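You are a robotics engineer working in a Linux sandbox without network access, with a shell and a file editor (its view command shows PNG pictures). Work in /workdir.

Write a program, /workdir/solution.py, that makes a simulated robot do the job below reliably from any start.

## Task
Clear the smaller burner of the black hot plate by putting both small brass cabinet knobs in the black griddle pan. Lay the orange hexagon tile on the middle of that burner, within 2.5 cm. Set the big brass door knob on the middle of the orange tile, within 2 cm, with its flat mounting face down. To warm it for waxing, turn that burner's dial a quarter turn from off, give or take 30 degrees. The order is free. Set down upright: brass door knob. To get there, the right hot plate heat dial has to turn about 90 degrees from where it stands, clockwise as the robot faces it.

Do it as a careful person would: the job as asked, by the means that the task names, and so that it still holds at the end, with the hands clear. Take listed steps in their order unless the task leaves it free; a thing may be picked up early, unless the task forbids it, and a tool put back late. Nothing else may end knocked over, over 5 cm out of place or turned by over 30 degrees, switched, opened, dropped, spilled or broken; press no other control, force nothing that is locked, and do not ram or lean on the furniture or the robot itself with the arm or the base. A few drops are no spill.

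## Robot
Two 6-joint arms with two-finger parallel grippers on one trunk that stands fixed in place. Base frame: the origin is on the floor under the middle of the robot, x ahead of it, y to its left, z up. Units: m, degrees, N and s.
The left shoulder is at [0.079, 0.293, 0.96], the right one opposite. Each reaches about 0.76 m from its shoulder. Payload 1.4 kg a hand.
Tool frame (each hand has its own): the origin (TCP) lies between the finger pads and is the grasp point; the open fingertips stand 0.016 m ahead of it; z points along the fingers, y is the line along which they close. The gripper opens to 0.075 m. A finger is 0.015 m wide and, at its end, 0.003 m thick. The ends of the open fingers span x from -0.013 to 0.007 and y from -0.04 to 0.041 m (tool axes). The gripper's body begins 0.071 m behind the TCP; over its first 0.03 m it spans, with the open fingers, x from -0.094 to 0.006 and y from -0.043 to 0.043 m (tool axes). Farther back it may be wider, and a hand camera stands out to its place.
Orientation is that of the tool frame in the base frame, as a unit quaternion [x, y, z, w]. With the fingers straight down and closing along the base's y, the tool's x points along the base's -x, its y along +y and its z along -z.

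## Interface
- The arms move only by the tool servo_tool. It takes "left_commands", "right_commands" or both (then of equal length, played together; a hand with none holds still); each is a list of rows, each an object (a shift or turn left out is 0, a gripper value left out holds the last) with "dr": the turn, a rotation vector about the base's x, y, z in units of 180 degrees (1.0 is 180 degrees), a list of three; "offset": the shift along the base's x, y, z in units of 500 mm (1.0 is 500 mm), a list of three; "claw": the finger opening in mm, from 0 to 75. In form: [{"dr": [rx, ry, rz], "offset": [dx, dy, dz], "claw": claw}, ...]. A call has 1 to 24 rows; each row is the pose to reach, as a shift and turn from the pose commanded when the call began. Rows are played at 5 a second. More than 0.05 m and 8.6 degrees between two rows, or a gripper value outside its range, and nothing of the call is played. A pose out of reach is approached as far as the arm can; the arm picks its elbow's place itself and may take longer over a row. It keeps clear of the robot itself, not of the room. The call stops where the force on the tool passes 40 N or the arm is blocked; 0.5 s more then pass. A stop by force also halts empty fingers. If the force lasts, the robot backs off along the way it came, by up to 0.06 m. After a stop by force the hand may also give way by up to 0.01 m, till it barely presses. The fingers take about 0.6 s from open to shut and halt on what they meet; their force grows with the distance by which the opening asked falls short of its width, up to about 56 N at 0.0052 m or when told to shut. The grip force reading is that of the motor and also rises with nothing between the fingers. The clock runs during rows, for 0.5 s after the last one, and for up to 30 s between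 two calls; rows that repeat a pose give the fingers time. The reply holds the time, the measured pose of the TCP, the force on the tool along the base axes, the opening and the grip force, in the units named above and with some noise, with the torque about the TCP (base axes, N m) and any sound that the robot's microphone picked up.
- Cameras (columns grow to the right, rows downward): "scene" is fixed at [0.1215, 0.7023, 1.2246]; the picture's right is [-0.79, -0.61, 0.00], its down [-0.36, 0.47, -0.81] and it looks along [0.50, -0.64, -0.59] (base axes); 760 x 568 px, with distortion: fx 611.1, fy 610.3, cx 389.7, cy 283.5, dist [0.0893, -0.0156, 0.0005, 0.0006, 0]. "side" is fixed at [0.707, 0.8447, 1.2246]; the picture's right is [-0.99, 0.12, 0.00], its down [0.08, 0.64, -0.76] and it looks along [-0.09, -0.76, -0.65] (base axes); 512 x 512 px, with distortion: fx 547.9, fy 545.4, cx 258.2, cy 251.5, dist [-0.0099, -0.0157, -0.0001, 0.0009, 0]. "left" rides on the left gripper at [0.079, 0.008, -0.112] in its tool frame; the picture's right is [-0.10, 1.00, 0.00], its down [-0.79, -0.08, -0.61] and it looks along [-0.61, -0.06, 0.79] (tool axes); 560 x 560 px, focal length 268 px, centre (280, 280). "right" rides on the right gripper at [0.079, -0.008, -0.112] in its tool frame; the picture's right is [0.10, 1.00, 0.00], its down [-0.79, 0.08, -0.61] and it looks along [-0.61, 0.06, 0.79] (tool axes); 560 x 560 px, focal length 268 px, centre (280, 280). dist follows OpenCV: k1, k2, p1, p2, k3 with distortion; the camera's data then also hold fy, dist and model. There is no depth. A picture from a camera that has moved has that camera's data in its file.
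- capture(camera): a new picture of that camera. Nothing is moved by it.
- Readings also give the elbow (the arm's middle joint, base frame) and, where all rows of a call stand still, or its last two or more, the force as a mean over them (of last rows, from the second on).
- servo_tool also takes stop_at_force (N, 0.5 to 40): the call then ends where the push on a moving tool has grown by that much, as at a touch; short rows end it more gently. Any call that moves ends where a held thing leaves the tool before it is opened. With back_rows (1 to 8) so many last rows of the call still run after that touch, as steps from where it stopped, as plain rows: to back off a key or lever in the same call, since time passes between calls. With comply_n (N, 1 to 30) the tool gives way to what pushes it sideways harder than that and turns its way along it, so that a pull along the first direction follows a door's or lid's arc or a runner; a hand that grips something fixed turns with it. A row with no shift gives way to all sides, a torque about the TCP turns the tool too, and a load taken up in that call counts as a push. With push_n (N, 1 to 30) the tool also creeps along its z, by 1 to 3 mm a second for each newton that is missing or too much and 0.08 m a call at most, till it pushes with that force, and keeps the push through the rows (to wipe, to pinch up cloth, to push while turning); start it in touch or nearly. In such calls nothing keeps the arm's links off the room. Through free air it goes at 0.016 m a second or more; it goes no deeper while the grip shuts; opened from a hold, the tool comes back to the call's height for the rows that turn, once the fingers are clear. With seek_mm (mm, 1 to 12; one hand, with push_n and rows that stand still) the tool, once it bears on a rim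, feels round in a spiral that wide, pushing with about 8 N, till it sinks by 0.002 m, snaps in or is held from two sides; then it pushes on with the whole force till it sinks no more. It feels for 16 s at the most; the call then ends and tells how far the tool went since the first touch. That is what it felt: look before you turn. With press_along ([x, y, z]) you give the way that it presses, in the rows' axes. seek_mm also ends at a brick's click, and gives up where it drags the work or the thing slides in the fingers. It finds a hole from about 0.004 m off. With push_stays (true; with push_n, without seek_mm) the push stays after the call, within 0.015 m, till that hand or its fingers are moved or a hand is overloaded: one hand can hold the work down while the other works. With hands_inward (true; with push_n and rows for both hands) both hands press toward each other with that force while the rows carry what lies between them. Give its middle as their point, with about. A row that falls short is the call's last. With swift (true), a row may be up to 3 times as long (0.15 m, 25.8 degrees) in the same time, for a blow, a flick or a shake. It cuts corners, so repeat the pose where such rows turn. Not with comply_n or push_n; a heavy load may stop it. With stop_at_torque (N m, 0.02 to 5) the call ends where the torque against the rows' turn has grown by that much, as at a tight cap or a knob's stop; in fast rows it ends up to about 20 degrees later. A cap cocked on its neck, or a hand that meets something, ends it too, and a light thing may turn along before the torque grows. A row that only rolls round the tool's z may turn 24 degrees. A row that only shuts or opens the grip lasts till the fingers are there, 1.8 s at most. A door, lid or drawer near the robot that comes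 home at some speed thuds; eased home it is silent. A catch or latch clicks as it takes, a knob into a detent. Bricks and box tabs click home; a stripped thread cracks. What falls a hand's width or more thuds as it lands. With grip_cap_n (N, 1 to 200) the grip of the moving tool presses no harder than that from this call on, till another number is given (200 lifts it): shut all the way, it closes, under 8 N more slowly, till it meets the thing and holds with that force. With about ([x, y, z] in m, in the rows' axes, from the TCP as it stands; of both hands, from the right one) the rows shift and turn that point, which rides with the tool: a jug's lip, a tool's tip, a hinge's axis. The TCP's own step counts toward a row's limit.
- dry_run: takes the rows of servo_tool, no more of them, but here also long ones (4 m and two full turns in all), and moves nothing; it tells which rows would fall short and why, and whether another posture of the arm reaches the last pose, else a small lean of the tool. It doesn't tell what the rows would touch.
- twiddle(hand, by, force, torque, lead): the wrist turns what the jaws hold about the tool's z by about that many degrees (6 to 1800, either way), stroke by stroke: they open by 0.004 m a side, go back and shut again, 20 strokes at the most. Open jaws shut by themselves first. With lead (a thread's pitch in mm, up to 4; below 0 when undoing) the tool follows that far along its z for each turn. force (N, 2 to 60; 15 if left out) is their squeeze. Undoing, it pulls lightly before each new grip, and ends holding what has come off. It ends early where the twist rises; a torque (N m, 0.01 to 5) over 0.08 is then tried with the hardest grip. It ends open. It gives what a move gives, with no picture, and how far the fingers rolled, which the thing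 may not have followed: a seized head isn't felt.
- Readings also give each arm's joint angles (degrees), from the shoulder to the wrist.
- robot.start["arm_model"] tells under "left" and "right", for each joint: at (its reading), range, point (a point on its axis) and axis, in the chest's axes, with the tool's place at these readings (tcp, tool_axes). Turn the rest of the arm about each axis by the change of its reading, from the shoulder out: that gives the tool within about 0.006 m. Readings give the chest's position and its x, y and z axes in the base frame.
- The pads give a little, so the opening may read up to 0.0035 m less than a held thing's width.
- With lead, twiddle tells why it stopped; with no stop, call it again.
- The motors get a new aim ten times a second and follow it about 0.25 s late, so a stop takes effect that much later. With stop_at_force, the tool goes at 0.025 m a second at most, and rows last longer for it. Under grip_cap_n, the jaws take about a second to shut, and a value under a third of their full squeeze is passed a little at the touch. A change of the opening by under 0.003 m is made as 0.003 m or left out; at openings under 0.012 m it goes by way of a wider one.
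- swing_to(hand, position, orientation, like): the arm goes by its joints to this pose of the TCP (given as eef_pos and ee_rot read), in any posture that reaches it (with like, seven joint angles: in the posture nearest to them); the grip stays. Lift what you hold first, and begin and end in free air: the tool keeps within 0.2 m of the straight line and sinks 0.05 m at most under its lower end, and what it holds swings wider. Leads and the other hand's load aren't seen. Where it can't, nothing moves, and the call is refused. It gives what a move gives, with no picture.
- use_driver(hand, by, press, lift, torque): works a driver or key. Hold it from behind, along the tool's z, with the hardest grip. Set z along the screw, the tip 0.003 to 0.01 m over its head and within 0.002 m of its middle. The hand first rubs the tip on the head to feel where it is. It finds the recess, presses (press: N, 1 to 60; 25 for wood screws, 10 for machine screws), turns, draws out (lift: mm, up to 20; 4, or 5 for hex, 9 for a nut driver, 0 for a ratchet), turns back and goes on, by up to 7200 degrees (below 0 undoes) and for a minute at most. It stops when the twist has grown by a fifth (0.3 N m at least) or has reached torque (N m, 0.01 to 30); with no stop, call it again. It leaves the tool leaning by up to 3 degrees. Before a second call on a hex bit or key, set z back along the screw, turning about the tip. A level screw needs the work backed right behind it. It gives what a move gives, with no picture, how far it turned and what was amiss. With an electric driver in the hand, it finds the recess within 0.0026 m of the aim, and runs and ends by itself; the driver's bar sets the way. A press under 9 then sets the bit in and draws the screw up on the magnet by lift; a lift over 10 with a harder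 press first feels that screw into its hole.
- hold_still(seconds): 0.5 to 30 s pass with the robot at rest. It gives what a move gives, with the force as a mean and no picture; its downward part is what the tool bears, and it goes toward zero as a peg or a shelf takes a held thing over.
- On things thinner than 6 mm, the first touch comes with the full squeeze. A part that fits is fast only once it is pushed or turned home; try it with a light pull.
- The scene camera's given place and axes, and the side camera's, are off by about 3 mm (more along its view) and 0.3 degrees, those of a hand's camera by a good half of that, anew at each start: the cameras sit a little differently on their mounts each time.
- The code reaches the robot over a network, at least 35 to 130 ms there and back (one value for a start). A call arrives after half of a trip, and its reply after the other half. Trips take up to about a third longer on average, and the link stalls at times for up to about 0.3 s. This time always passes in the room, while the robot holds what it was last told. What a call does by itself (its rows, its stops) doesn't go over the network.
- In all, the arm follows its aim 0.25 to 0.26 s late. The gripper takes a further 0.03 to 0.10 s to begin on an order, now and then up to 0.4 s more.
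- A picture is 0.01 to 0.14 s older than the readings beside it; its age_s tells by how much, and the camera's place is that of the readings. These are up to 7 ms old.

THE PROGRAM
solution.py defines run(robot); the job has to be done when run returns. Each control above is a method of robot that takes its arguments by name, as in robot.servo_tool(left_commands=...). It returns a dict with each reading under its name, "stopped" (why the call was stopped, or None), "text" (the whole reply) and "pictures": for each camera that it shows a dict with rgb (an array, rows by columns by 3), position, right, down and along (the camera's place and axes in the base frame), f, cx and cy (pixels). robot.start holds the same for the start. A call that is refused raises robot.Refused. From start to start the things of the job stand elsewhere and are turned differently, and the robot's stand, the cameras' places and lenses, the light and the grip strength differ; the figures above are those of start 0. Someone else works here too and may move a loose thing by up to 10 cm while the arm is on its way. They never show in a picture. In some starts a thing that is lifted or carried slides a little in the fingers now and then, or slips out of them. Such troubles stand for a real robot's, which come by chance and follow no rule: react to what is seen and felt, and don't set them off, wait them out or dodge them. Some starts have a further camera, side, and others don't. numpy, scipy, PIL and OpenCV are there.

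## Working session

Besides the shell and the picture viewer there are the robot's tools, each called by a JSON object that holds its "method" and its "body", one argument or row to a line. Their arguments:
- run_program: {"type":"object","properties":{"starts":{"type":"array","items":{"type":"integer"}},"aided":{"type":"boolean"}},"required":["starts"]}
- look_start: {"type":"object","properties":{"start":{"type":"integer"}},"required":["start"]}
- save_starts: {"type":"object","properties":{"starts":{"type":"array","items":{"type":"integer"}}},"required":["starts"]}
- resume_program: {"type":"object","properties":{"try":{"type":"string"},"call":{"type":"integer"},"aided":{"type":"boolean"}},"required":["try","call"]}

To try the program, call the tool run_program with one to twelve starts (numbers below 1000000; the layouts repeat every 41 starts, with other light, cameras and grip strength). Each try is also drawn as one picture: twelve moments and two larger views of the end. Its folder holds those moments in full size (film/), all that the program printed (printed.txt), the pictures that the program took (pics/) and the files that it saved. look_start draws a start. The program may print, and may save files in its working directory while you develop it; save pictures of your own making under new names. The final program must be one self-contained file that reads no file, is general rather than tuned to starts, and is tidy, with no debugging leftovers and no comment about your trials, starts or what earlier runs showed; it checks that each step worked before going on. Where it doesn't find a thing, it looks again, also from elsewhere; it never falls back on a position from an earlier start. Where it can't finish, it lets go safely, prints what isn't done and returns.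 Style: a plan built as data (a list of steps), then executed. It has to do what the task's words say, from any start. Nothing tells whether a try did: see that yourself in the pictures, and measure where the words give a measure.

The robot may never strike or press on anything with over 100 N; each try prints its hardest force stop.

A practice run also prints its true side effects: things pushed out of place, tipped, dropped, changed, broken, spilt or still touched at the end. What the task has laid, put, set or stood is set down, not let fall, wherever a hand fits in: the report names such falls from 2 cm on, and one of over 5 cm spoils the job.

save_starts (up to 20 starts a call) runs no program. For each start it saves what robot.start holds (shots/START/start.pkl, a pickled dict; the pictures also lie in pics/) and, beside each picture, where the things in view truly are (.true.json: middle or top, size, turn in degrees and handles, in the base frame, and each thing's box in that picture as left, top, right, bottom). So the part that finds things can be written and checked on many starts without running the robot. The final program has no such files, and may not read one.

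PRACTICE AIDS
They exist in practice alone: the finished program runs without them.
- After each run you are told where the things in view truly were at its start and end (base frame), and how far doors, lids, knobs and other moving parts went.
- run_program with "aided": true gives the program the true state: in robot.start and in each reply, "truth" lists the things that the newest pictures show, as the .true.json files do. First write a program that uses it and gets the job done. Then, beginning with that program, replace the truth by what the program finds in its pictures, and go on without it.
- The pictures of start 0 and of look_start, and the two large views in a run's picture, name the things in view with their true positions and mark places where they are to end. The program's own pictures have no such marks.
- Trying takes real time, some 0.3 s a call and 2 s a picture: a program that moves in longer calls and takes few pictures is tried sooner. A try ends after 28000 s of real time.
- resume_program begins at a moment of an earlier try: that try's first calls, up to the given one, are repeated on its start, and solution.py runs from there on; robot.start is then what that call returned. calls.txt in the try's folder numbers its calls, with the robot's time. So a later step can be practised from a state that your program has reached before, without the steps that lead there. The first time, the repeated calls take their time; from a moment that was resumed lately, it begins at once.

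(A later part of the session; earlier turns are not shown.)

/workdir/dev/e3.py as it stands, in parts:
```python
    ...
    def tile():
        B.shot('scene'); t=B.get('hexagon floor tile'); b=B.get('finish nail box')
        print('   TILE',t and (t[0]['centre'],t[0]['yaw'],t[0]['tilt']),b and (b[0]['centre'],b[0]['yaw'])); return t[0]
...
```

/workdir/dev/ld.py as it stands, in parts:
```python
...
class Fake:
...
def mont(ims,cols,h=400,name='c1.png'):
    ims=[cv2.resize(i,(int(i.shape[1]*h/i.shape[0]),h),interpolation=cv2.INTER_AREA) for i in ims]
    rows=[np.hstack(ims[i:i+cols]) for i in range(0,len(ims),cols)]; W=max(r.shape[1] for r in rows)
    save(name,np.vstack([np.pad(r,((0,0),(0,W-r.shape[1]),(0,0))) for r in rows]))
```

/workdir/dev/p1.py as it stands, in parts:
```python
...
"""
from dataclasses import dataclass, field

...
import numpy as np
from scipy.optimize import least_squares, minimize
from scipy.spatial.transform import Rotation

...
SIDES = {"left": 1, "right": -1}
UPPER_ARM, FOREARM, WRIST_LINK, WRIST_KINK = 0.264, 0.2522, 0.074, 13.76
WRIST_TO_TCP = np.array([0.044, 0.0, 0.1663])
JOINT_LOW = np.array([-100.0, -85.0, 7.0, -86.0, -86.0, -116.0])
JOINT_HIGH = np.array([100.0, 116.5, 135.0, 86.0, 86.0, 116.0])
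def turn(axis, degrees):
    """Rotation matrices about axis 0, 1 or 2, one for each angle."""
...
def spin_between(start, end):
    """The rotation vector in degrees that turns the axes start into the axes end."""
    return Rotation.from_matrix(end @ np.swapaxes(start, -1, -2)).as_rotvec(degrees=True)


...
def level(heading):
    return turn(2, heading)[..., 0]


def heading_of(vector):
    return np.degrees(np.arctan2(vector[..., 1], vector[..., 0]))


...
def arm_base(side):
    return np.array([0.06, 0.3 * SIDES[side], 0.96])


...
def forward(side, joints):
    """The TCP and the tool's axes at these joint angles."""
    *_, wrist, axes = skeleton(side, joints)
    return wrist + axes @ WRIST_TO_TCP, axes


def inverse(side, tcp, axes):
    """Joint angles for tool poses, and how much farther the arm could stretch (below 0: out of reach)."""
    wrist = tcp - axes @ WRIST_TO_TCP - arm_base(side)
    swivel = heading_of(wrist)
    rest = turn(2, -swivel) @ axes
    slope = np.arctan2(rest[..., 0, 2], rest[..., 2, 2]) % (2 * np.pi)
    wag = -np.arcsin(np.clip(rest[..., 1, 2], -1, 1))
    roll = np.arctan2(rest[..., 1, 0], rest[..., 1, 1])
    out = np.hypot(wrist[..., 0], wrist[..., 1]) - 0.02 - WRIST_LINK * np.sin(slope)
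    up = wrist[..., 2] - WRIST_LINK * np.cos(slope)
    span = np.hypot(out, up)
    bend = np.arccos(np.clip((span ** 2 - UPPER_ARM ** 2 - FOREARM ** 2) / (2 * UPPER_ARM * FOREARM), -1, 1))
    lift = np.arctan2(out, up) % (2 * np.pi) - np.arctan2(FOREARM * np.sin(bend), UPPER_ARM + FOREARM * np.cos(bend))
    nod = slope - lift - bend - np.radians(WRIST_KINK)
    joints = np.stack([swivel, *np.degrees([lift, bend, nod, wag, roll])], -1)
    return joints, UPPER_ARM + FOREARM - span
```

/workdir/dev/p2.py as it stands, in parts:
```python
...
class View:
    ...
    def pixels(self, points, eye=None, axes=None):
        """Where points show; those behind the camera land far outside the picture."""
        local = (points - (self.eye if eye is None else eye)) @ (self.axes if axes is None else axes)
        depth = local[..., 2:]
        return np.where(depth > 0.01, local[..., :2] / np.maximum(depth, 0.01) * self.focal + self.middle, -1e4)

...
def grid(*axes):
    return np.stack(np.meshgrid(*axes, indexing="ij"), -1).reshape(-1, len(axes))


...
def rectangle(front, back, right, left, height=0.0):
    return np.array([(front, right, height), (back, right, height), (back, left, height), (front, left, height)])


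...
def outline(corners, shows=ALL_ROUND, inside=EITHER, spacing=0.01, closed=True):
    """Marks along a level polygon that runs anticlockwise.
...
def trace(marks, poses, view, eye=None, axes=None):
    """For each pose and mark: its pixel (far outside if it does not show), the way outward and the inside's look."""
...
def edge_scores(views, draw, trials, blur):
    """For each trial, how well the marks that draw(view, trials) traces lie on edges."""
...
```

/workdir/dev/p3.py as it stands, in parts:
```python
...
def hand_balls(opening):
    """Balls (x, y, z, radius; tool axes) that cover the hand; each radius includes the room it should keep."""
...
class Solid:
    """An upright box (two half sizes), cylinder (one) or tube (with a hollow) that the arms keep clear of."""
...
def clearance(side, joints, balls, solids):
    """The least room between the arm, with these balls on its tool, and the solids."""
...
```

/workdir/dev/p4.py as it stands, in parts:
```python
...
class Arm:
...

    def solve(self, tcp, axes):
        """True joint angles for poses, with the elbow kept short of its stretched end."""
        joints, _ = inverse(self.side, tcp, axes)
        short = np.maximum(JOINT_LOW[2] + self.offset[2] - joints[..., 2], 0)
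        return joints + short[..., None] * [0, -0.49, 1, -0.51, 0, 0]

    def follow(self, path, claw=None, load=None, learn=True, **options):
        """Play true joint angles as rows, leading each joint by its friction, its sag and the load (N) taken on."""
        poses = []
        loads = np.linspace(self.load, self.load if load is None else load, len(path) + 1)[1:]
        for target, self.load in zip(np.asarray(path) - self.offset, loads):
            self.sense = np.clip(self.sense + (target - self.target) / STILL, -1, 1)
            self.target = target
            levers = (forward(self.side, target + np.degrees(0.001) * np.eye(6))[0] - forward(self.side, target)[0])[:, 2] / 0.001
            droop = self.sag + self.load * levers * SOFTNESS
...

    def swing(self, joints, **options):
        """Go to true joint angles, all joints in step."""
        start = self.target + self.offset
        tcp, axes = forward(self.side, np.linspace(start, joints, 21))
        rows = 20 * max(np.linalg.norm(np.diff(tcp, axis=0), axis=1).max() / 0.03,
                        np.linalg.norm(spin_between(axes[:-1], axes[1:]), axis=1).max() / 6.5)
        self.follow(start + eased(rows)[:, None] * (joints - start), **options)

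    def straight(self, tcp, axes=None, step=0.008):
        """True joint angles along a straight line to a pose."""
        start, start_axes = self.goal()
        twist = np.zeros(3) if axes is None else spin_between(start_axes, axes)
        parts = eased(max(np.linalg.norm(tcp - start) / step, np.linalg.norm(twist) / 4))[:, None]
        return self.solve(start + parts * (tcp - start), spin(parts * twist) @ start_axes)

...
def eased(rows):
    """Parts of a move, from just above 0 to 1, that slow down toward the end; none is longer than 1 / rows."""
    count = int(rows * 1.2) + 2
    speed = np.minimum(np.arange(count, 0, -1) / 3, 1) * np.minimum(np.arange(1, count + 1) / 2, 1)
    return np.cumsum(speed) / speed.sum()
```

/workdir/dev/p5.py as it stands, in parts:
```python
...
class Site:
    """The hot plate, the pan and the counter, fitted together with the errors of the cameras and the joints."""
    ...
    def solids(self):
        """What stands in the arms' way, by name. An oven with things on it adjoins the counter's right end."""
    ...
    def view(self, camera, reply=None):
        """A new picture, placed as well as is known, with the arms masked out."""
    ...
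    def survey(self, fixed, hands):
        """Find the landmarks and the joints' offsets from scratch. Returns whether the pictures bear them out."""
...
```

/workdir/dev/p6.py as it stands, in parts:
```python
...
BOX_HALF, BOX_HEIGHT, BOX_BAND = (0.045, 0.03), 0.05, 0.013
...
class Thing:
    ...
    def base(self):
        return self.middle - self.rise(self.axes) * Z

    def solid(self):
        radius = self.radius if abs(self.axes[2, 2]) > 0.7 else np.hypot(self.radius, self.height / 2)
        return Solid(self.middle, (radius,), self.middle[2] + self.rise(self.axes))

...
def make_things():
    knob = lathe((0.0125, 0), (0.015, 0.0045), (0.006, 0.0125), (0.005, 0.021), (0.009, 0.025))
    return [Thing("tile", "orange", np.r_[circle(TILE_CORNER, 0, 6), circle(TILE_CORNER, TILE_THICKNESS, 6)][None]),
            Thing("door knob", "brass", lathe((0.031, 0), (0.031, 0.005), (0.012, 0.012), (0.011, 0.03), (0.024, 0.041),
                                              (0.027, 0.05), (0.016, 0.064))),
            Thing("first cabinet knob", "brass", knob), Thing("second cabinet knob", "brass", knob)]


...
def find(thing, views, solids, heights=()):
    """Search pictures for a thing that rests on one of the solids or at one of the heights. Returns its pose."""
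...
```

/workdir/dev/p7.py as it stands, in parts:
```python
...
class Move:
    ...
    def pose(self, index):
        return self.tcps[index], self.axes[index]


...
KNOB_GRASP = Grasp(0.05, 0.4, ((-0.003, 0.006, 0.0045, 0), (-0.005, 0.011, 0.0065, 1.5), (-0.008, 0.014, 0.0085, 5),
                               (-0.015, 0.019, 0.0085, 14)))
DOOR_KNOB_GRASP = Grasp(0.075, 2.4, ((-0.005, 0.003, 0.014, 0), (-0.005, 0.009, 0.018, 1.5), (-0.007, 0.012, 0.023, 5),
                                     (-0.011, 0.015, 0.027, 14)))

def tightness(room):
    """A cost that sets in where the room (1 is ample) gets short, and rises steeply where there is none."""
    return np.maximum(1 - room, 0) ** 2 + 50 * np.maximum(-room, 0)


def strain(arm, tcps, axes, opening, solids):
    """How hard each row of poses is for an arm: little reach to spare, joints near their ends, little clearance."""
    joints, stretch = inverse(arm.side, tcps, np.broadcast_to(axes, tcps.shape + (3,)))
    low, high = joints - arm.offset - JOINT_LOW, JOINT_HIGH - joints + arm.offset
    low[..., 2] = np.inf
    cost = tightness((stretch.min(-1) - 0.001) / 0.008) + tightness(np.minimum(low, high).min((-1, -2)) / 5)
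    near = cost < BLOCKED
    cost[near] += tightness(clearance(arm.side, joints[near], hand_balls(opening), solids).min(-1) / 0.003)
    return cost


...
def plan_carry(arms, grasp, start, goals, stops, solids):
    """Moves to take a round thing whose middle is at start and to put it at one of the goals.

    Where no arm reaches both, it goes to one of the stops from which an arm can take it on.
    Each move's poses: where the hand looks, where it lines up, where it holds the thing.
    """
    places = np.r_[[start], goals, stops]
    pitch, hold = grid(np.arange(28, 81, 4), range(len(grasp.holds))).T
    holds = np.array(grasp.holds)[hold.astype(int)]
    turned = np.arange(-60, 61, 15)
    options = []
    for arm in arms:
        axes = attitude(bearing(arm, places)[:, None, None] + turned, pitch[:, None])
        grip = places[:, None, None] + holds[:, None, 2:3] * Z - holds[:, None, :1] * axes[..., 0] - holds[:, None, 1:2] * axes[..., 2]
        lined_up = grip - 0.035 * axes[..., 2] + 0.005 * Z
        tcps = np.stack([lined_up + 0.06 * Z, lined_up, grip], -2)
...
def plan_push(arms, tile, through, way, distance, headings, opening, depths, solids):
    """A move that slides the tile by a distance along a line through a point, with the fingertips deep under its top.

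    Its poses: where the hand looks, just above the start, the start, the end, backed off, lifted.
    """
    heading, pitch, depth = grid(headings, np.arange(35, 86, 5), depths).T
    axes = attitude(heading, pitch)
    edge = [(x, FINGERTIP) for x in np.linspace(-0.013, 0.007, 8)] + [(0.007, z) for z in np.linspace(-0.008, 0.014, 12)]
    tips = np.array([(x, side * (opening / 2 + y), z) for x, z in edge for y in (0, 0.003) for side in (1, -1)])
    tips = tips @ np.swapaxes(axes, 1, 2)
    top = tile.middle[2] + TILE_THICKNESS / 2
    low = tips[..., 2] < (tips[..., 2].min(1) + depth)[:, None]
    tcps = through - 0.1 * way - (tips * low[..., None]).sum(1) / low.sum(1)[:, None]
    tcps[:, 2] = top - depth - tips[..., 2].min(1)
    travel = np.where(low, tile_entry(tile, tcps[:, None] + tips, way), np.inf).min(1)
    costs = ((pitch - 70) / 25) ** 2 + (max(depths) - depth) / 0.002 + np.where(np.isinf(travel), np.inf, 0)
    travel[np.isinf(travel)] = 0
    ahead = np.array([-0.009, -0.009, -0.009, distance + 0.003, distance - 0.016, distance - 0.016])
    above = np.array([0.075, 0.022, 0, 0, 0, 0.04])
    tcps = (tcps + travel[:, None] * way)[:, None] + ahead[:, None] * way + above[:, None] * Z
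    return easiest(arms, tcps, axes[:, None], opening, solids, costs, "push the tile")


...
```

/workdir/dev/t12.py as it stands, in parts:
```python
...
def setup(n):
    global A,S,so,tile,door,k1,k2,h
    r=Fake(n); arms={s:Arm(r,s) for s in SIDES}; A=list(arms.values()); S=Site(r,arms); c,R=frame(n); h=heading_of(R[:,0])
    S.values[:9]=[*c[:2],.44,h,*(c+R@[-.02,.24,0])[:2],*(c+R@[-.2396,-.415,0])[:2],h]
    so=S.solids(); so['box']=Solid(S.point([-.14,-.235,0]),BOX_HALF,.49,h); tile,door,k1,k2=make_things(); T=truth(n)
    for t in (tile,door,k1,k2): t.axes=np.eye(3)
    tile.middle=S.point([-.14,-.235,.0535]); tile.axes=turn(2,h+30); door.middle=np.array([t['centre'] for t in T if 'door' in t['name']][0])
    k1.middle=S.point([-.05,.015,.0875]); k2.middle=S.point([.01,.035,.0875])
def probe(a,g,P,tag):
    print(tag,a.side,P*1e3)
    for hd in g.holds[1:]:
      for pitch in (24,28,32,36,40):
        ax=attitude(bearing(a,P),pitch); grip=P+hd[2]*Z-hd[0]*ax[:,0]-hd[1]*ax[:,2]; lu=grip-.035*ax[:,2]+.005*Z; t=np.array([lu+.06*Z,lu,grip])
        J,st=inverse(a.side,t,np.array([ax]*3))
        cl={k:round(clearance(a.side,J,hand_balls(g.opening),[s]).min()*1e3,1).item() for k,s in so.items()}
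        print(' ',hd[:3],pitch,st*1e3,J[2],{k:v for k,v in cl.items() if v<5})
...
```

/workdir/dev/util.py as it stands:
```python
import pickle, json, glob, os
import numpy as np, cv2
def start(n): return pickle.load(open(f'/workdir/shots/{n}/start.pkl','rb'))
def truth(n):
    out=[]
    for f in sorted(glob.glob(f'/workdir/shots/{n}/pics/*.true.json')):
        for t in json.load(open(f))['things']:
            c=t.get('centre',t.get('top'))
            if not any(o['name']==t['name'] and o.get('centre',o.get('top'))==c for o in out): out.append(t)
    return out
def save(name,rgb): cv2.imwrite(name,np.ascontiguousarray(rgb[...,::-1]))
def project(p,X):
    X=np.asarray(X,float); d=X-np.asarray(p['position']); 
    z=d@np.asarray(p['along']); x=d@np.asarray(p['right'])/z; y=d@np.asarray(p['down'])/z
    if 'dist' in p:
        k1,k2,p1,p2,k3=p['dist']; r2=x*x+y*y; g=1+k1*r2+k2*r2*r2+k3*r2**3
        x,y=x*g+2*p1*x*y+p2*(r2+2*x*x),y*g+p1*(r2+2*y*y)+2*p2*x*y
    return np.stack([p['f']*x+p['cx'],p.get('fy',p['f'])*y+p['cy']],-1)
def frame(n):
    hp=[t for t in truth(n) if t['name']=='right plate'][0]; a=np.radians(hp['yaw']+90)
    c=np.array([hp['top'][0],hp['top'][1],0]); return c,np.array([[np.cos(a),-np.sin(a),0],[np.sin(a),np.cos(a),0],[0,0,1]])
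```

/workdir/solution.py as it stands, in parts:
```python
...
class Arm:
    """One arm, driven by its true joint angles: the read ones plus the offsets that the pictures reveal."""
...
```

```bash
cd /workdir/dev; python - <<'E'
from util import *
s=start(0)
for j in s['arm_model']['right']['joints'] if 'joints' in s['arm_model']['right'] else s['arm_model']['right'].items(): print(j)
E
grep -h -E "Refused|short|limit" ../runs/*/printed.txt | head
```

```text
('at', [19.88, 31.85, 0.0, 110.2, 37.59, 90.41, 19.88])
('range', [[-148.0, 173.0], [-88.0, 118.0], [0.0, 0.0], [2.0, 175.0], [-88.0, 88.0], [2.0, 178.0], [-118.0, 118.0]])
('point', [[0.06, -0.3, -0.0409], [0.0788, -0.2932, 0.0], [0.0788, -0.2932, 0.0], [0.2098, -0.2458, 0.2243], [0.396, -0.1785, 0.0679], [0.4336, -0.1649, -0.0058], [0.3967, -0.1785, -0.0414]])
('axis', [[0.0, 0.0, 1.0], [-0.3401, 0.9404, 0.0], [0.0, 0.0, 0.0], [-0.3401, 0.9404, 0.0], [-0.3401, 0.9404, 0.0], [-0.9404, -0.3401, -0.0063], [0.0084, -0.0047, -1.0]])
('slides', [False, False, False, False, False, False, False])
('tcp', [0.3538, -0.1791, -0.1727])
('tool_axes', [[-1.0, -0.0001, -0.0084], [0.0, 1.0, -0.0047], [0.0084, -0.0047, -1.0]])
{'stopped': None, 'text': 'right hand would fall short: row 1 (row 1: the arm is stretched; short by 0.039 m and 0.0 degrees; no clear posture reaches the last pose from here)', 'right hand would fall short': 'row 1 (row 1: the arm is stretched; short by 0.039 m and 0.0 degrees; no clear posture reaches the last pose from here)', 'truth': [{'name': 'cabinet knob', 'centre': [0.59, 0.03, 0.527], 'size': [0.03, 0.03, 0.025], 'yaw': 180.0, 'tilt': 0, 'foot_top_z': [0.515, 0.54]}, {'name': 'griddle pan', 'centre': [0.686, 0.217, 0.537], 'size': [0.402, 0.25, 0.053], 'yaw': -30.0, 'tilt': 0, 'foot_top_z': [0.51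, 0.563], 'handles': [[0.809, 0.146, 0.545]]}, {'name': 'cabinet knob', 'centre': [0.65, 0.05, 0.527], 'size': [0.03, 0.03, 0.025], 'yaw': 180.0, 'tilt': 0, 'foot_top_z': [0.515, 0.54]}, {'name': 'hexagon floor tile', 'centre': [0.5, -0.22, 0.493], 'size': [0.09, 0.078, 0.007], 'yaw': 180.0, 'tilt': 0, 'foot_top_z': [0.49, 0.497]}, {'name': 'right plate', 'top': [0.64, 0.015, 0.515], 'size': [0.112, 0.112], 'yaw': -90.0}, {'name': 'brass door knob', 'centre': [0.619, -0.248, 0.472], 'size': [0.062, 0.062, 0.064], 'yaw': 51.0, 'tilt': 0, 'foot_top_z': [0.44, 0.504]}, {'name': 'right hot plate heat dial', 'centre': [0.499, 0.015, 0.479], 'handles': [[0.5, 0.015, 0.478]], 'moves': 'turns', 'axis': [-0.98, 0.0, 0.21], 'pivot': [0.509, 0.015, 0.476], 'now': 210.0, 'shut_open': [210.0, 0.0]}, {'name': 'hot plate', 'centre': [0.635, 0.14, 0.477], 'size': [0.5, 0.261, 0.075], 'yaw': -90.0, 'tilt': 0, 'foot_top_z': [0.44, 0.515]}, {'name': 'finish nail box', 'centre': [0.5, -0.22, 0.465], 'size': [0.09, 0.06, 0.05], 'yaw': 180.0, 'tilt': 0, 'foot_top_z': [0.44, 0.49]}, {'name': 'left hot plate heat dial', 'centre': [0.499, 0.265, 0.479], 'handles': [[0.5, 0.265, 0.478]], 'moves': 'turns', 'axis': [-0.98, 0.0, 0.21], 'pivot': [0.509, 0.265, 0.476], 'now': 210.0, 'shut_open': [210.0, 0.0]}, {'name': 'hot plate cord', 'centre': [0.964, 0.039, 0.367], 'corners': [[0.751, 0.0, 0.467], [1.07, 0.08, 0.439], [1.07, 0.08, 0.439], [0.751, 0.0, 0.467]], 'top_z': 0.467}], 'pictures': {}}
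STOP stopped in row 1 (right hand): the force on the tool passed its limit at 40 N (the readings are from after the stop); the commanded pose is now the measured one
<run_path>.Trouble: the right arm was stopped: stopped in row 8 (right hand): the force on the tool passed its limit at 40 N (the readings are from after the stop); the commanded pose is now the measured one
<run_path>.Trouble: the right arm was stopped: stopped in row 4 (right hand): the force on the tool passed its limit at 40 N (the readings are from after the stop); the commanded pose is now the measured one
<run_path>.Trouble: the right arm was stopped: stopped in row 11 (right hand): the force on the tool passed its limit at 40 N (the readings are from after the stop); the commanded pose is now the measured one
```

```bash
cd /workdir/dev; export OMP_NUM_THREADS=1; python - <<'E'
s=open('p1.py').read()
a=s.index('def inverse(')
s=s[:a]+'''def inverse(side, tcp, axes, offset):
    """The joint angles that come nearest to tool poses, and how much farther the arm could reach (below 0: too far).

    The joints' ranges are shifted by the offset.
    """
    wrist = tcp - axes @ WRIST_TO_TCP - arm_base(side)
    swivel = heading_of(wrist)
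    rest = turn(2, -swivel) @ axes
    slope = np.arctan2(rest[..., 0, 2], rest[..., 2, 2]) % (2 * np.pi)
    wag = -np.arcsin(np.clip(rest[..., 1, 2], -1, 1))
    roll = np.arctan2(rest[..., 1, 0], rest[..., 1, 1])
    out = np.hypot(wrist[..., 0], wrist[..., 1]) - 0.02 - WRIST_LINK * np.sin(slope)
    up = wrist[..., 2] - WRIST_LINK * np.cos(slope)
    span, aim = np.hypot(out, up), np.arctan2(out, up) % (2 * np.pi)
    lowest, straightest = np.radians([JOINT_HIGH[1] + offset[1], JOINT_LOW[2] + offset[2]])
    bend = np.arccos(np.clip((span ** 2 - UPPER_ARM ** 2 - FOREARM ** 2) / (2 * UPPER_ARM * FOREARM), -1, np.cos(straightest)))
    lift = aim - np.arctan2(FOREARM * np.sin(bend), UPPER_ARM + FOREARM * np.cos(bend))
    beyond_elbow = out - UPPER_ARM * np.sin(lowest), up - UPPER_ARM * np.cos(lowest)
    bend = np.where(lift > lowest, np.arctan2(*beyond_elbow) % (2 * np.pi) - lowest, bend)
    lift = np.minimum(lift, lowest)
    nod = slope - lift - bend - np.radians(WRIST_KINK)
    spare = np.where(aim > lowest, FOREARM - np.hypot(*beyond_elbow), UPPER_ARM + FOREARM - span)
    return np.stack([swivel, *np.degrees([lift, bend, nod, wag, roll])], -1), spare
'''
s=s.replace("from dataclasses import dataclass, field","from dataclasses import dataclass").replace("from scipy.optimize import least_squares, minimize\n","")
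open('p1.py','w').write(s)
s=open('p4.py').read()
a=s.index('    def solve('); b=s.index('    def follow(')
s=s[:a]+'''    def solve(self, tcp, axes):
        return inverse(self.side, tcp, axes, self.offset)[0]

'''+s[b:]
a=s.index('    def swing('); b=s.index('    def straight(')
s=s[:a]+'''    def swing(self, *route, **options):
        """Go through these true joint angles, all joints in step."""
        path = []
        for start, end in zip([self.target + self.offset, *route], route):
            tcp, axes = forward(self.side, np.linspace(start, end, 21))
            rows = 20 * max(np.linalg.norm(np.diff(tcp, axis=0), axis=1).max() / 0.03,
                            np.linalg.norm(spin_between(axes[:-1], axes[1:]), axis=1).max() / 6.5)
            path.extend(start + eased(rows)[:, None] * (end - start))
        self.follow(path, **options)

'''+s[b:]
open('p4.py','w').write(s)
s=open('p7.py').read()
s=s.replace('''    joints, stretch = inverse(arm.side, tcps, np.broadcast_to(axes, tcps.shape + (3,)))
    low, high = joints - arm.offset - JOINT_LOW, JOINT_HIGH - joints + arm.offset
    low[..., 2] = np.inf
    cost = tightness((stretch.min(-1) - 0.001) / 0.008) +''','''    joints, spare = inverse(arm.side, tcps, np.broadcast_to(axes, tcps.shape + (3,)), arm.offset)
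    low, high = joints - arm.offset - JOINT_LOW, JOINT_HIGH - joints + arm.offset
    low[..., 2] = high[..., 1] = np.inf
    cost = tightness((spare.min(-1) - 0.001) / 0.008) +''')
s=s.replace("grid(np.arange(28, 81, 4)","grid(np.arange(24, 77, 4)")
s=s.replace("np.arange(35, 86, 5), depths","np.arange(30, 86, 5), depths")
open('p7.py','w').write(s)
E
(python t11.py "[1,12,20]" > o1.txt & python t11.py "[18,3]" > o2.txt; wait); cat o1.txt o2.txt
```

```text
1 [0.513 0.251] L c0.0 h-10 p60>c0.1|L c0.0 h-2 p56>c0.0|hook|XXXX|scoop|R c0.2 h45 p24 r-1 lay R c7.6 h66 p34 s40|door|XXXX|dial|L c2.6 h11 p27 90 [0.0, 0.0] 12s
12 [0.59  0.165] L c0.0 h-14 p56>c0.0|L c0.0 h-10 p56>c0.0|hook|R c0.0 h0 p70|scoop|R c0.0 h0 p18 r-1 lay R c6.4 h56 p34 s35|door|L c3.3 h-36 p36>c2.7|dial|L c2.0 h-16 p44 90 [0.0, 0.0] 13s
20 [0.69  0.065] L c0.1 h-21 p44>c0.1|XXXX|hook|R c0.2 h0 p60|scoop|R c0.1 h-7 p21 r-1 lay R c10.0 h45 p34 s55|door|XXXX|dial|L c4.3 h-8 p24 45 [0.0, 0.0] 6s
18 [ 0.64  -0.035] L c0.1 h-31 p44>c0.1|L c9.7 h-27 p32>c2.8|hook|R c0.0 h0 p70|scoop|R c0.4 h-30 p18 r-1 lay R c0.1 h25 p31 s0|door|R c0.1 h17 p44>c0.1|dial|R c0.8 h-15 p28 90 [0.0, 0.0] 12s
3 [0.64  0.115] L c0.0 h-18 p52>c0.0|L c0.0 h-14 p48>c0.0|hook|R c0.0 h0 p70|scoop|R c0.0 h-7 p18 r-1 lay R c7.6 h51 p34 s40|door|R c0.0 h13 p56>c0.0 via[-0.205 -0.085  0.032] L c0.0 h-36 p52>c0.0|dial|L c1.4 h-21 p32 90 [0.0, 0.0] 14s
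```

```bash
cd /workdir/dev; export OMP_NUM_THREADS=1; sed -i 's/J,st=inverse(a.side,t,np.array(\[ax\]\*3))/J,st=inverse(a.side,t,np.array([ax]*3),np.zeros(6))/; s/g.holds\[1:\]/g.holds[2:]/; s/(24,28,32,36,40)/(20,24,28,32,36,40,44,48)/' t12.py; sed -i 's/; probe(A\[0\],DOOR_KNOB_GRASP,S.point(\[0,0,.114\]),.put.)//; s/; probe(A\[1\],DOOR_KNOB_GRASP,door.middle,.door.)$//' t12.py; tail -2 t12.py; echo "setup(20); probe(A[1],DOOR_KNOB_GRASP,door.middle,'door')" >> t12.py; python t12.py
```

```text
setup(20); probe(A[0],KNOB_GRASP,k2.middle,'k2')
setup(1); probe(A[0],DOOR_KNOB_GRASP,door.middle,'door')
k2 left [700.  100.  527.5]
  (-0.008, 0.014, 0.0085) 20 [ 63.3  23.5 -11.6] [-17.4 116.5  18.2 -38.4   0.   -0. ] {'plate': 4.7}
  (-0.008, 0.014, 0.0085) 24 [64.3 29.1 -7.6] [-17.4 116.5  14.3 -30.6  -0.    0. ] {}
  (-0.008, 0.014, 0.0085) 28 [61.9 31.5 -6.1] [-17.4 116.5  10.4 -22.6  -0.   -0. ] {}
  (-0.008, 0.014, 0.0085) 32 [57.2 30.6 -7.1] [-17.4 116.3   7.  -15.    0.    0. ] {}
  (-0.008, 0.014, 0.0085) 36 [ 50.3  26.5 -10.6] [-17.4 114.4   7.   -9.1   0.    0. ] {}
  (-0.008, 0.014, 0.0085) 40 [ 41.3  19.7 -16.3] [-17.4 112.5   7.   -3.3  -0.    0. ] {}
  (-0.008, 0.014, 0.0085) 44 [ 30.5  10.8 -23.9] [-17.4 110.8   7.    2.5   0.    0. ] {}
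  (-0.008, 0.014, 0.0085) 48 [ 17.9   0.1 -33. ] [-17.4 109.2   7.    8.1   0.   -0. ] {}
  (-0.015, 0.019, 0.0085) 20 [ 66.1  24.5 -10.1] [-17.4 116.5  20.  -40.3   0.   -0. ] {}
  (-0.015, 0.019, 0.0085) 24 [68.5 31.4 -5. ] [-17.4 116.5  16.1 -32.4   0.    0. ] {}
  (-0.015, 0.019, 0.0085) 28 [67.2 35.1 -2.4] [-17.4 116.5  12.1 -24.4  -0.   -0. ] {}
  (-0.015, 0.019, 0.0085) 32 [63.3 35.5 -2.3] [-17.4 116.5   8.  -16.3   0.    0. ] {}
  (-0.015, 0.019, 0.0085) 36 [57.  32.4 -4.8] [-17.4 115.    7.   -9.8   0.    0. ] {}
  (-0.015, 0.019, 0.0085) 40 [48.6 26.3 -9.8] [-17.4 113.1   7.   -3.9  -0.    0. ] {}
  (-0.015, 0.019, 0.0085) 44 [ 38.2  18.  -16.8] [-17.4 111.3   7.    1.9  -0.   -0. ] {}
  (-0.015, 0.019, 0.0085) 48 [ 25.9   7.8 -25.5] [-17.4 109.6   7.    7.6   0.   -0. ] {}
door left [655.  95. 472.]
  (-0.007, 0.012, 0.023) 20 [ 63.4  13.1 -18.4] [-19.  116.5  30.2 -50.4   0.    0. ] {'plate': -53.8, 'ring': -0.1}
  (-0.007, 0.012, 0.023) 24 [ 70.3  23.1 -11. ] [-19.  116.5  26.7 -43.    0.    0. ] {'plate': -49.2, 'ring': -0.0}
  (-0.007, 0.012, 0.023) 28 [73.7 30.4 -5.8] [-19.  116.5  23.  -35.2   0.    0. ] {'plate': -42.4, 'ring': 0.0}
  (-0.007, 0.012, 0.023) 32 [73.5 34.6 -3. ] [-19.  116.5  19.  -27.3   0.    0. ] {'plate': -33.3, 'ring': 0.6}
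  (-0.007, 0.012, 0.023) 36 [69.7 35.6 -2.6] [-19.  116.5  15.  -19.3  -0.   -0. ] {'plate': -22.4, 'ring': 1.7}
  (-0.007, 0.012, 0.023) 40 [62.8 33.3 -4.7] [-19.  116.5  11.1 -11.3   0.    0. ] {'plate': -9.8, 'ring': 2.6}
  (-0.007, 0.012, 0.023) 44 [53.9 27.8 -9.2] [-19.  116.5   7.3  -3.5   0.    0. ] {'plate': 3.7}
  (-0.007, 0.012, 0.023) 48 [ 43.1  19.4 -16. ] [-19.  115.    7.    2.3   0.    0. ] {}
  (-0.011, 0.015, 0.027) 20 [ 66.9  16.3 -15.1] [-19.  116.5  30.8 -51.    0.    0. ] {'plate': -55.2, 'ring': 0.2}
  (-0.011, 0.015, 0.027) 24 [74.4 26.8 -7.1] [-19.  116.5  27.3 -43.5   0.    0. ] {'plate': -50.7, 'ring': 0.4}
  (-0.011, 0.015, 0.027) 28 [78.4 34.6 -1.4] [-19.  116.5  23.5 -35.7   0.    0. ] {'plate': -43.8, 'ring': 0.5}
  (-0.011, 0.015, 0.027) 32 [78.6 39.4  1.9] [-19.  115.3  21.7 -28.8   0.    0. ] {'plate': -33.3, 'ring': 1.2}
  (-0.011, 0.015, 0.027) 36 [75.1 40.8  2.7] [-19.  114.6  19.2 -21.6   0.    0. ] {'plate': -21.5, 'ring': 1.2}
  (-0.011, 0.015, 0.027) 40 [68.4 38.9  0.9] [-19.  115.6  13.1 -12.5  -0.    0. ] {'plate': -9.8, 'ring': 2.4}
  (-0.011, 0.015, 0.027) 44 [59.7 33.7 -3.3] [-19.  116.5   7.3  -3.6   0.    0. ] {'plate': 3.6}
  (-0.011, 0.015, 0.027) 48 [49.  25.4 -9.9] [-19.  114.9   7.    2.4   0.   -0. ] {}
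door right [ 687. -189.  472.]
  (-0.007, 0.012, 0.023) 20 [ 58.8   9.5 -22.6] [ 10.  116.5  28.9 -49.2  -0.   -0. ] {'box': -2.3}
  (-0.007, 0.012, 0.023) 24 [ 65.1  19.  -15.5] [ 10.  116.5  25.4 -41.7   0.    0. ] {'box': -2.4}
  (-0.007, 0.012, 0.023) 28 [ 68.   25.7 -10.7] [ 10.  116.5  21.7 -34.    0.    0. ] {'box': -2.5}
  (-0.007, 0.012, 0.023) 32 [67.3 29.4 -8.2] [ 10.  116.5  17.9 -26.1  -0.   -0. ] {'box': -2.4}
  (-0.007, 0.012, 0.023) 36 [63.  29.9 -8.2] [ 10.  116.5  14.  -18.2  -0.   -0. ] {'box': 2.1}
  (-0.007, 0.012, 0.023) 40 [ 56.   27.2 -10.6] [ 10.  116.5  10.1 -10.4   0.    0. ] {}
  (-0.007, 0.012, 0.023) 44 [ 47.   21.4 -15.4] [ 10.  116.3   7.   -3.1  -0.    0. ] {}
  (-0.007, 0.012, 0.023) 48 [ 36.1  12.7 -22.4] [ 10.  114.6   7.    2.7   0.    0. ] {}
  (-0.011, 0.015, 0.027) 20 [ 62.4  12.7 -19.2] [ 10.  116.5  29.5 -49.7  -0.    0. ] {'box': -1.9}
  (-0.011, 0.015, 0.027) 24 [ 69.3  22.7 -11.6] [ 10.  116.5  26.  -42.2   0.    0. ] {'box': -2.1}
  (-0.011, 0.015, 0.027) 28 [72.7 30.  -6.3] [ 10.  116.5  22.2 -34.5  -0.   -0. ] {'box': -2.3}
  (-0.011, 0.015, 0.027) 32 [72.4 34.3 -3.3] [ 10.  116.5  18.3 -26.5   0.    0. ] {'box': -2.3}
  (-0.011, 0.015, 0.027) 36 [68.4 35.2 -2.9] [ 10.  116.5  14.2 -18.5  -0.   -0. ] {'box': 1.7}
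  (-0.011, 0.015, 0.027) 40 [61.7 32.9 -5. ] [ 10.  116.5  10.2 -10.5   0.   -0. ] {}
  (-0.011, 0.015, 0.027) 44 [52.8 27.3 -9.5] [ 10.  116.3   7.   -3.   -0.   -0. ] {}
  (-0.011, 0.015, 0.027) 48 [ 42.   18.8 -16.3] [ 10.  114.5   7.    2.7  -0.   -0. ] {}
```

```bash
cd /workdir/dev; export OMP_NUM_THREADS=1; python - <<'E'
s=open('p7.py').read()
s=s.replace("(-0.015, 0.019, 0.0085, 14)))","(-0.015, 0.019, 0.0085, 14), (-0.017, 0.022, 0.0085, 24)))")
s=s.replace("(-0.011, 0.015, 0.027, 14)))","(-0.011, 0.015, 0.027, 14), (-0.015, 0.021, 0.027, 24)))")
open('p7.py','w').write(s)
E
cat > t13.py <<'E'
exec(open('t12.py').read().split('def probe')[0])
setup(1); so['door']=door.solid()
def eas(arms,tcps,axes,opening,solids,costs,what):
    for a in arms[1:]:
        J,st=inverse(a.side,tcps,np.broadcast_to(axes,tcps.shape+(3,)),np.zeros(6))
        for i in range(len(tcps)):
            if st[i].min()>-.02: print(a.side,round(heading_of(axes[i,0,:,2])),round(np.degrees(np.arcsin(-axes[i,0,2,2]))),costs[i].round(1),st[i]*1e3,{k:round(clearance(a.side,J[i],hand_balls(opening),[s]).min()*1e3,1).item() for k,s in so.items() if k in('box','door','plate')})
ld.easiest=eas
plan_push(A,tile,tile.middle,-level(h),.03,[h],.07,[.014,.01,.007,.005],list(so.values()))
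E
(python t11.py "[1,20]" > o1.txt & python t13.py > o2.txt; wait); cat o1.txt o2.txt
```

```text
1 [0.513 0.251] L c0.0 h-10 p60>c0.1|L c0.0 h-2 p56>c0.0|hook|XXXX|scoop|R c0.2 h45 p24 r-1 lay R c7.6 h66 p34 s40|door|L c12.6 h-19 p44>c12.1|dial|L c2.6 h11 p27 90 [0.0, 0.0] 15s
20 [0.69  0.065] L c0.1 h-21 p44>c0.1|L c16.0 h-17 p32>c12.3|hook|R c0.2 h0 p60|scoop|R c0.1 h-7 p21 r-1 lay R c10.0 h45 p34 s55|door|R c13.1 h10 p40>c12.1 via[-0.205 -0.165  0.032] L c1.2 h-43 p28>c1.2|dial|L c4.3 h-8 p24 45 [0.0, 0.0] 12s
right 45 30 4.6 [ 28.7  -0.9 -15.3  12.4   0.3  27.4] {'plate': 59.6, 'box': 5.0, 'door': 45.8}
right 45 30 6.1 [34.4  4.8 -9.6 17.9  5.9 33.1] {'plate': 60.8, 'box': 5.1, 'door': 50.9}
right 45 30 7.1 [38.3  8.6 -5.9 21.5  9.6 36.9] {'plate': 61.6, 'box': 5.8, 'door': 54.3}
right 45 35 4.0 [ 25.9  -0.1 -13.2  16.7   3.5  28. ] {'plate': 60.3, 'box': 5.0, 'door': 47.7}
right 45 35 5.5 [30.   4.2 -8.9 21.   7.8 32.3] {'plate': 61.4, 'box': 5.1, 'door': 51.7}
right 45 35 6.5 [33.6  7.9 -5.2 24.6 11.5 35.9] {'plate': 62.3, 'box': 5.7, 'door': 54.9}
right 45 40 3.4 [ 18.8  -4.3 -15.9  16.    1.9  23.5] {'plate': 61.1, 'box': 5.0, 'door': 53.4}
right 45 40 4.9 [ 22.7  -0.2 -11.8  20.1   6.   27.5] {'plate': 62.3, 'box': 5.1, 'door': 53.4}
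right 45 40 5.9 [26.1  3.3 -8.3 23.6  9.5 31. ] {'plate': 63.2, 'box': 5.7, 'door': 56.0}
right 45 45 4.5 [ 12.8  -8.1 -18.3  15.4   0.4  19.3] {'plate': 62.5, 'box': 5.0, 'door': 62.0}
right 45 45 5.5 [ 14.8  -6.1 -16.2  17.6   2.6  21.3] {'plate': 63.2, 'box': 5.7, 'door': 62.0}
```

```bash
cd /workdir/dev; export OMP_NUM_THREADS=1; python - <<'E'
s=open('p7.py').read()
s=s.replace("heading, pitch, depth = grid(headings, np.arange(30, 86, 5), depths).T","heading, pitch, depth, gap = grid(headings, np.arange(35, 86, 5), depths, [0.009, 0.003]).T")
s=s.replace("(max(depths) - depth) / 0.002 + np.where","(max(depths) - depth + 0.009 - gap) / 0.002 + np.where")
s=s.replace('''    ahead = np.array([-0.009, -0.009, -0.009, distance + 0.003, distance - 0.016, distance - 0.016])
''','''    ahead = np.where([1, 1, 1, 0, 0, 0], -gap[:, None], distance + np.array([0, 0, 0, 0.003, -0.016, -0.016]))
''')
s=s.replace("[:, None] + ahead[:, None] * way + above[:, None] * Z","[:, None] + ahead[..., None] * way + above[:, None] * Z")
open('p7.py','w').write(s)
E
python t11.py "[1]"; cat > t14.py <<'E'
from ld import *
ims=[]
for n in (0,3,28,1,17,44):
    r=Fake(n); arms={s:Arm(r,s) for s in SIDES}; S=Site(r,arms); c,R=frame(n)
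    for cam in r.start['pictures']:
        if cam=='left': continue
        v=S.view(cam); P=c+R@[-.14,-.235,.47]; u=v.pixels(P); rad=int(.09*v.focal[0]/np.linalg.norm(P-v.eye))
        im=cv2.getRectSubPix((255*(v.rgb/255)**.6).astype(np.uint8),(2*rad,2*rad),tuple(map(float,u))); ims.append(cv2.resize(im,(240,240),interpolation=cv2.INTER_CUBIC))
mont(ims,6,240)
E
python t14.py
```

```text
1 [0.513 0.251] L c0.0 h-10 p60>c0.1|L c0.0 h-2 p56>c0.0|hook|XXXX|scoop|R c0.2 h45 p24 r-1 lay R c7.6 h66 p34 s40|door|L c12.6 h-19 p44>c12.1|dial|L c2.6 h11 p27 90 [0.0, 0.0] 15s
```

View /workdir/dev/c1.png

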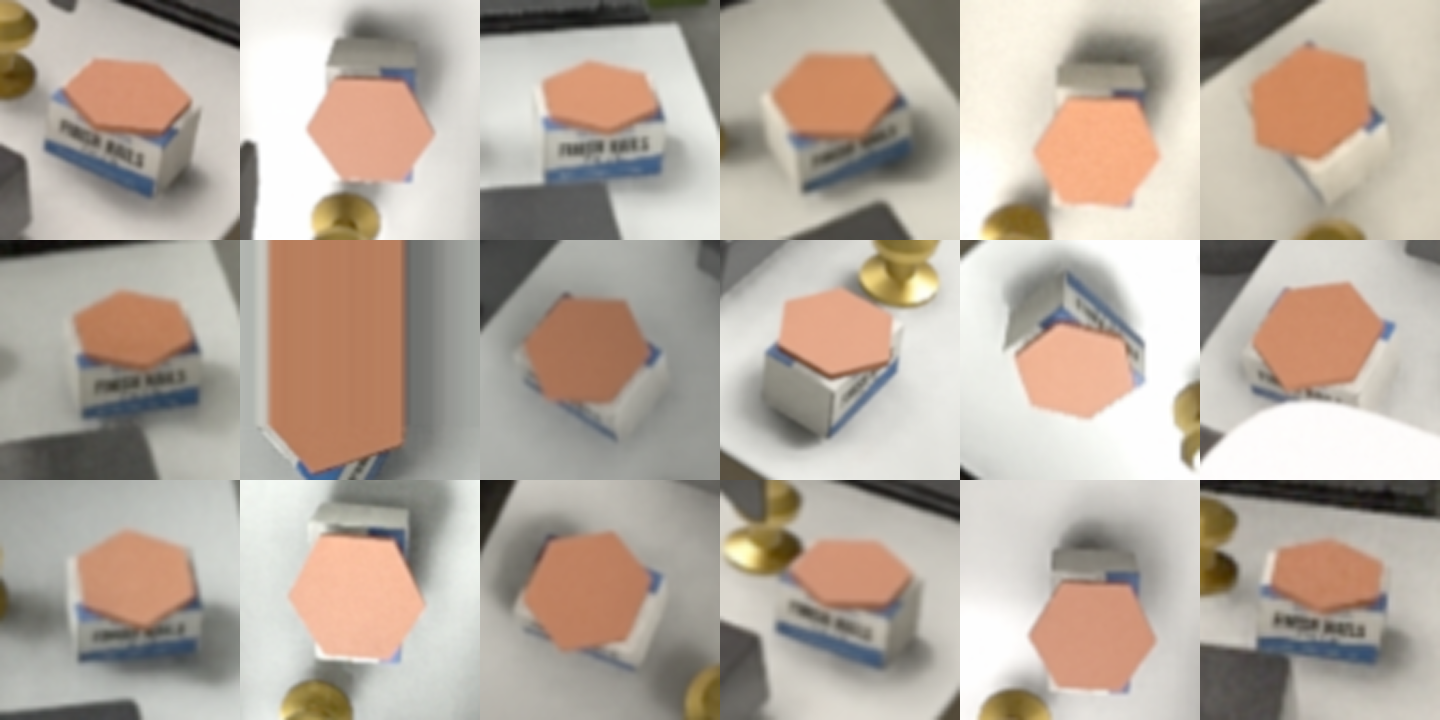

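```bash
cd /workdir/dev; export OMP_NUM_THREADS=1; sed -i 's/st\[i\].min()>-.02/st[i].min()>-.005/; s/costs\[i\].round(1),/costs[i].round(1),strain(a,tcps[i:i+1],axes[i:i+1],opening,solids),/' t13.py; python t13.py
```

```text
right 45 35 8.5 [36.7] [35.1  8.8 -4.4 21.   7.8 32.3] {'plate': 62.2, 'box': 5.1, 'door': 56.9}
right 45 35 9.5 [12.5] [38.7 12.5 -0.8 24.6 11.5 35.9] {'plate': 63.2, 'box': 5.7, 'door': 57.4}
right 45 40 8.9 [31.2] [31.3  8.2 -3.6 23.6  9.5 31. ] {'plate': 64.0, 'box': 5.7, 'door': 60.6}
```

```bash
cd /workdir/dev; export OMP_NUM_THREADS=1; cat >> p6.py <<'E'


def find_box(tile, views):
    """The box under the tile, in whichever of the three ways that suit the tile its sides show best."""
    long, wide = BOX_HALF
    band = rectangle(-long, long, -wide, wide, BOX_BAND)
    marks = np.r_[outline(band * [1, 1, 0], NEAR), outline(band[:2], NEAR, closed=False), outline(band[2:], NEAR, closed=False)]
    foot = tile.base() - BOX_HEIGHT * Z
    poses = np.array([[*foot, heading_of(tile.axes[:, 0]) + turned] for turned in (30, 90, 150)])
    scores = edge_scores(views, lambda view, trials: trace(marks, trials, view), poses, 2)
    return Solid(foot, BOX_HALF, tile.base()[2], poses[scores.argmax(), 3]), scores
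E
cat > t15.py <<'E'
from ld import *
for n in eval(sys.argv[1]):
    r=Fake(n,n%2==0); arms={s:Arm(r,s) for s in SIDES}; S=Site(r,arms); c,R=frame(n)
    F=[S.view(k) for k in S.fixed]; H=[S.view(k) for k in arms]; ok=S.survey(F,H)
    tile=make_things()[0]; so=list(S.solids().values()); (tile.middle,tile.axes),sh=find(tile,F+H,so,[S.pose('plate')[2]+.05])
    box,sc=find_box(tile,F+H); print(n,ok,round(sh,2),(tile.middle-c-R@[-.14,-.235,.4935])*1e3,round((box.heading-heading_of(R[:,0])+90)%180-90,1),np.sort(sc),flush=True)
E
(python t15.py "range(0,30)" > o1.txt & python t15.py "range(30,60)" > o2.txt; wait); cat o1.txt o2.txt
```

```text
0 True 0.92 [ 3.7 -2.7  0.1] -1.0 [-1.5  0.6  5.9]
1 True 0.93 [1.1 3.1 1.2] 1.0 [-0.4  0.7  6.4]
2 True 0.93 [-3.3 -0.7 -1.2] 0.0 [-0.   0.   5.6]
3 True 0.92 [-2.8  3.4  1.6] -1.0 [0.3 0.5 3.5]
4 True 0.95 [-3.1  2.2 -5.4] 1.0 [-0.1  1.1  5. ]
5 True 0.91 [-0.7  0.5  3.8] -1.0 [0.4 0.5 4. ]
6 True 0.93 [ 0.  -1.   1.7] -1.0 [-0.8  0.2  5.8]
7 True 0.91 [-4.1 -2.9 -2.5] -1.0 [0.8 1.6 4.2]
8 True 0.94 [-10.8  -3.1 -10.3] 0.0 [1.2 1.6 6.3]
9 True 0.94 [-3.5  3.3  3.2] -1.0 [-0.4  0.4  3.9]
10 True 0.93 [-2.  -4.7 -3.4] 0.0 [0.  0.1 7.3]
11 True 0.93 [1.6 1.3 1.3] 0.0 [-0.3  0.6  4.5]
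12 True 0.94 [ 2.9 -2.3  2. ] -1.0 [0.1 0.8 4.6]
13 True 0.93 [ 6.  -2.2 -1.9] 0.0 [-0.1  1.2  4. ]
14 True 0.92 [-0.4  2.7  0.7] -1.0 [-0.3  1.1  6.8]
15 True 0.92 [-3.1 -0.6  0.8] 0.0 [0.5 1.4 3.4]
16 True 0.94 [2.4 0.9 2. ] -1.0 [-0.   1.   5.4]
17 True 0.93 [ 4.9  0.7 -0.4] -1.0 [0.9 0.9 3.9]
18 True 0.91 [-3.1 -2.4 -2. ] -1.0 [0.5 0.9 3.7]
19 True 0.93 [ 2.6 -8.3 -6.1] 1.0 [0.1 0.4 4.8]
20 True 0.92 [-4.  -1.8 -1.6] -1.0 [0.6 1.  5.9]
21 True 0.94 [-8.2  1.8  1.2] -1.0 [-1.4  1.5  4.3]
22 True 0.93 [ 2.2 -3.  -5.9] -1.0 [-0.3  0.3  7.3]
23 True 0.91 [ 8.4 -5.2 -1.2] 0.0 [-0.7  0.1  2.6]
24 True 0.94 [-8.7 -0.6 -4.5] -1.0 [0.7 0.9 4.3]
25 True 0.9 [-0.   0.1  2.7] 0.0 [0.7 0.9 4.4]
26 True 0.93 [0.8 3.3 2.4] 0.0 [-0.   1.2  5.9]
27 True 0.91 [-1.8 -4.4 -1.1] 1.0 [-0.   0.5  3.4]
28 True 0.93 [ 3.2 -1.4  2.9] -1.0 [0.7 1.6 5.7]
29 True 0.89 [-1.  -3.9  2.9] -1.0 [-0.2  0.5  4.9]
30 True 0.92 [ 1.2 -1.7  0.3] 0.0 [-0.7  0.9  5.9]
31 True 0.91 [ 0.4 -0.   2.8] 0.0 [0.2 1.2 3.8]
32 True 0.9 [-5.7  3.3 -1.4] 1.0 [0.5 3.2 5.1]
33 True 0.92 [-1.9 -1.3 -3. ] -1.0 [0.8 1.3 4.9]
34 True 0.93 [ 2.3 -1.2  2.4] 0.0 [0.2 1.1 3.8]
35 True 0.93 [4.4 0.  1.3] 0.0 [0.3 0.8 5.9]
36 True 0.93 [ 3.3 -1.7  1. ] 0.0 [0.9 0.9 4.2]
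37 True 0.93 [9.  1.3 3.1] 0.0 [-0.5  0.9  4.8]
38 True 0.92 [5.5 1.  2.3] 0.0 [-0.1  1.   6.3]
39 True 0.93 [-4.1  2.9 -1.4] -2.0 [-0.4  0.7  4.5]
40 True 0.94 [3.7 0.8 1.3] 0.0 [0.1 1.  6.6]
41 True 0.92 [3.5 0.5 2. ] 0.0 [0.5 0.8 5. ]
42 True 0.92 [-0.7 -2.4 -1.7] 0.0 [0.6 1.  7.4]
43 True 0.91 [0.6 6.2 2.5] -1.0 [-0.4  0.6  4.3]
44 True 0.91 [-4.7 -0.1 -1.4] -1.0 [0.4 1.  5.5]
45 True 0.96 [-1.5  4.   3.7] -1.0 [-0.1  0.2  4.2]
46 True 0.92 [-2.9 -0.6  0.2] -1.0 [0.4 1.2 5.9]
47 True 0.88 [ -5.3 -16.4 -10.4] -5.0 [0.3 1.1 3.7]
48 True 0.91 [-4.9 -2.2 -4.5] 0.0 [0.7 0.9 4.4]
49 True 0.92 [-9.5 -2.8 -0.4] 1.0 [-0.   0.8  3.8]
50 True 0.93 [-0.3 -3.2 -1. ] -1.0 [0.1 0.2 6.2]
51 True 0.92 [-0.4  3.9  0.1] 0.0 [-0.2  0.1  5.1]
52 True 0.91 [0.2 0.4 0.3] 0.0 [0.6 1.3 5.4]
53 True 0.94 [ 2.3 -2.1 -1. ] 0.0 [-0.8  1.3  4.2]
54 True 0.93 [ 1.3 -0.6 -0.7] -1.0 [0.9 1.4 7.1]
55 True 0.89 [-8.1  3.4 -2.9] 1.0 [0.3 1.7 3.8]
56 True 0.92 [-4.9 -0.1 -2.7] 0.0 [-0.6  1.   4.2]
57 True 0.93 [ 0.8 -6.  -0.7] -1.0 [0.2 0.8 3.5]
58 True 0.92 [ 7.1 -0.9  1.2] 0.0 [0.6 1.8 5.4]
59 True 0.93 [-3.2 -1.3 -0.9] 0.0 [0.9 1.1 3.6]
```

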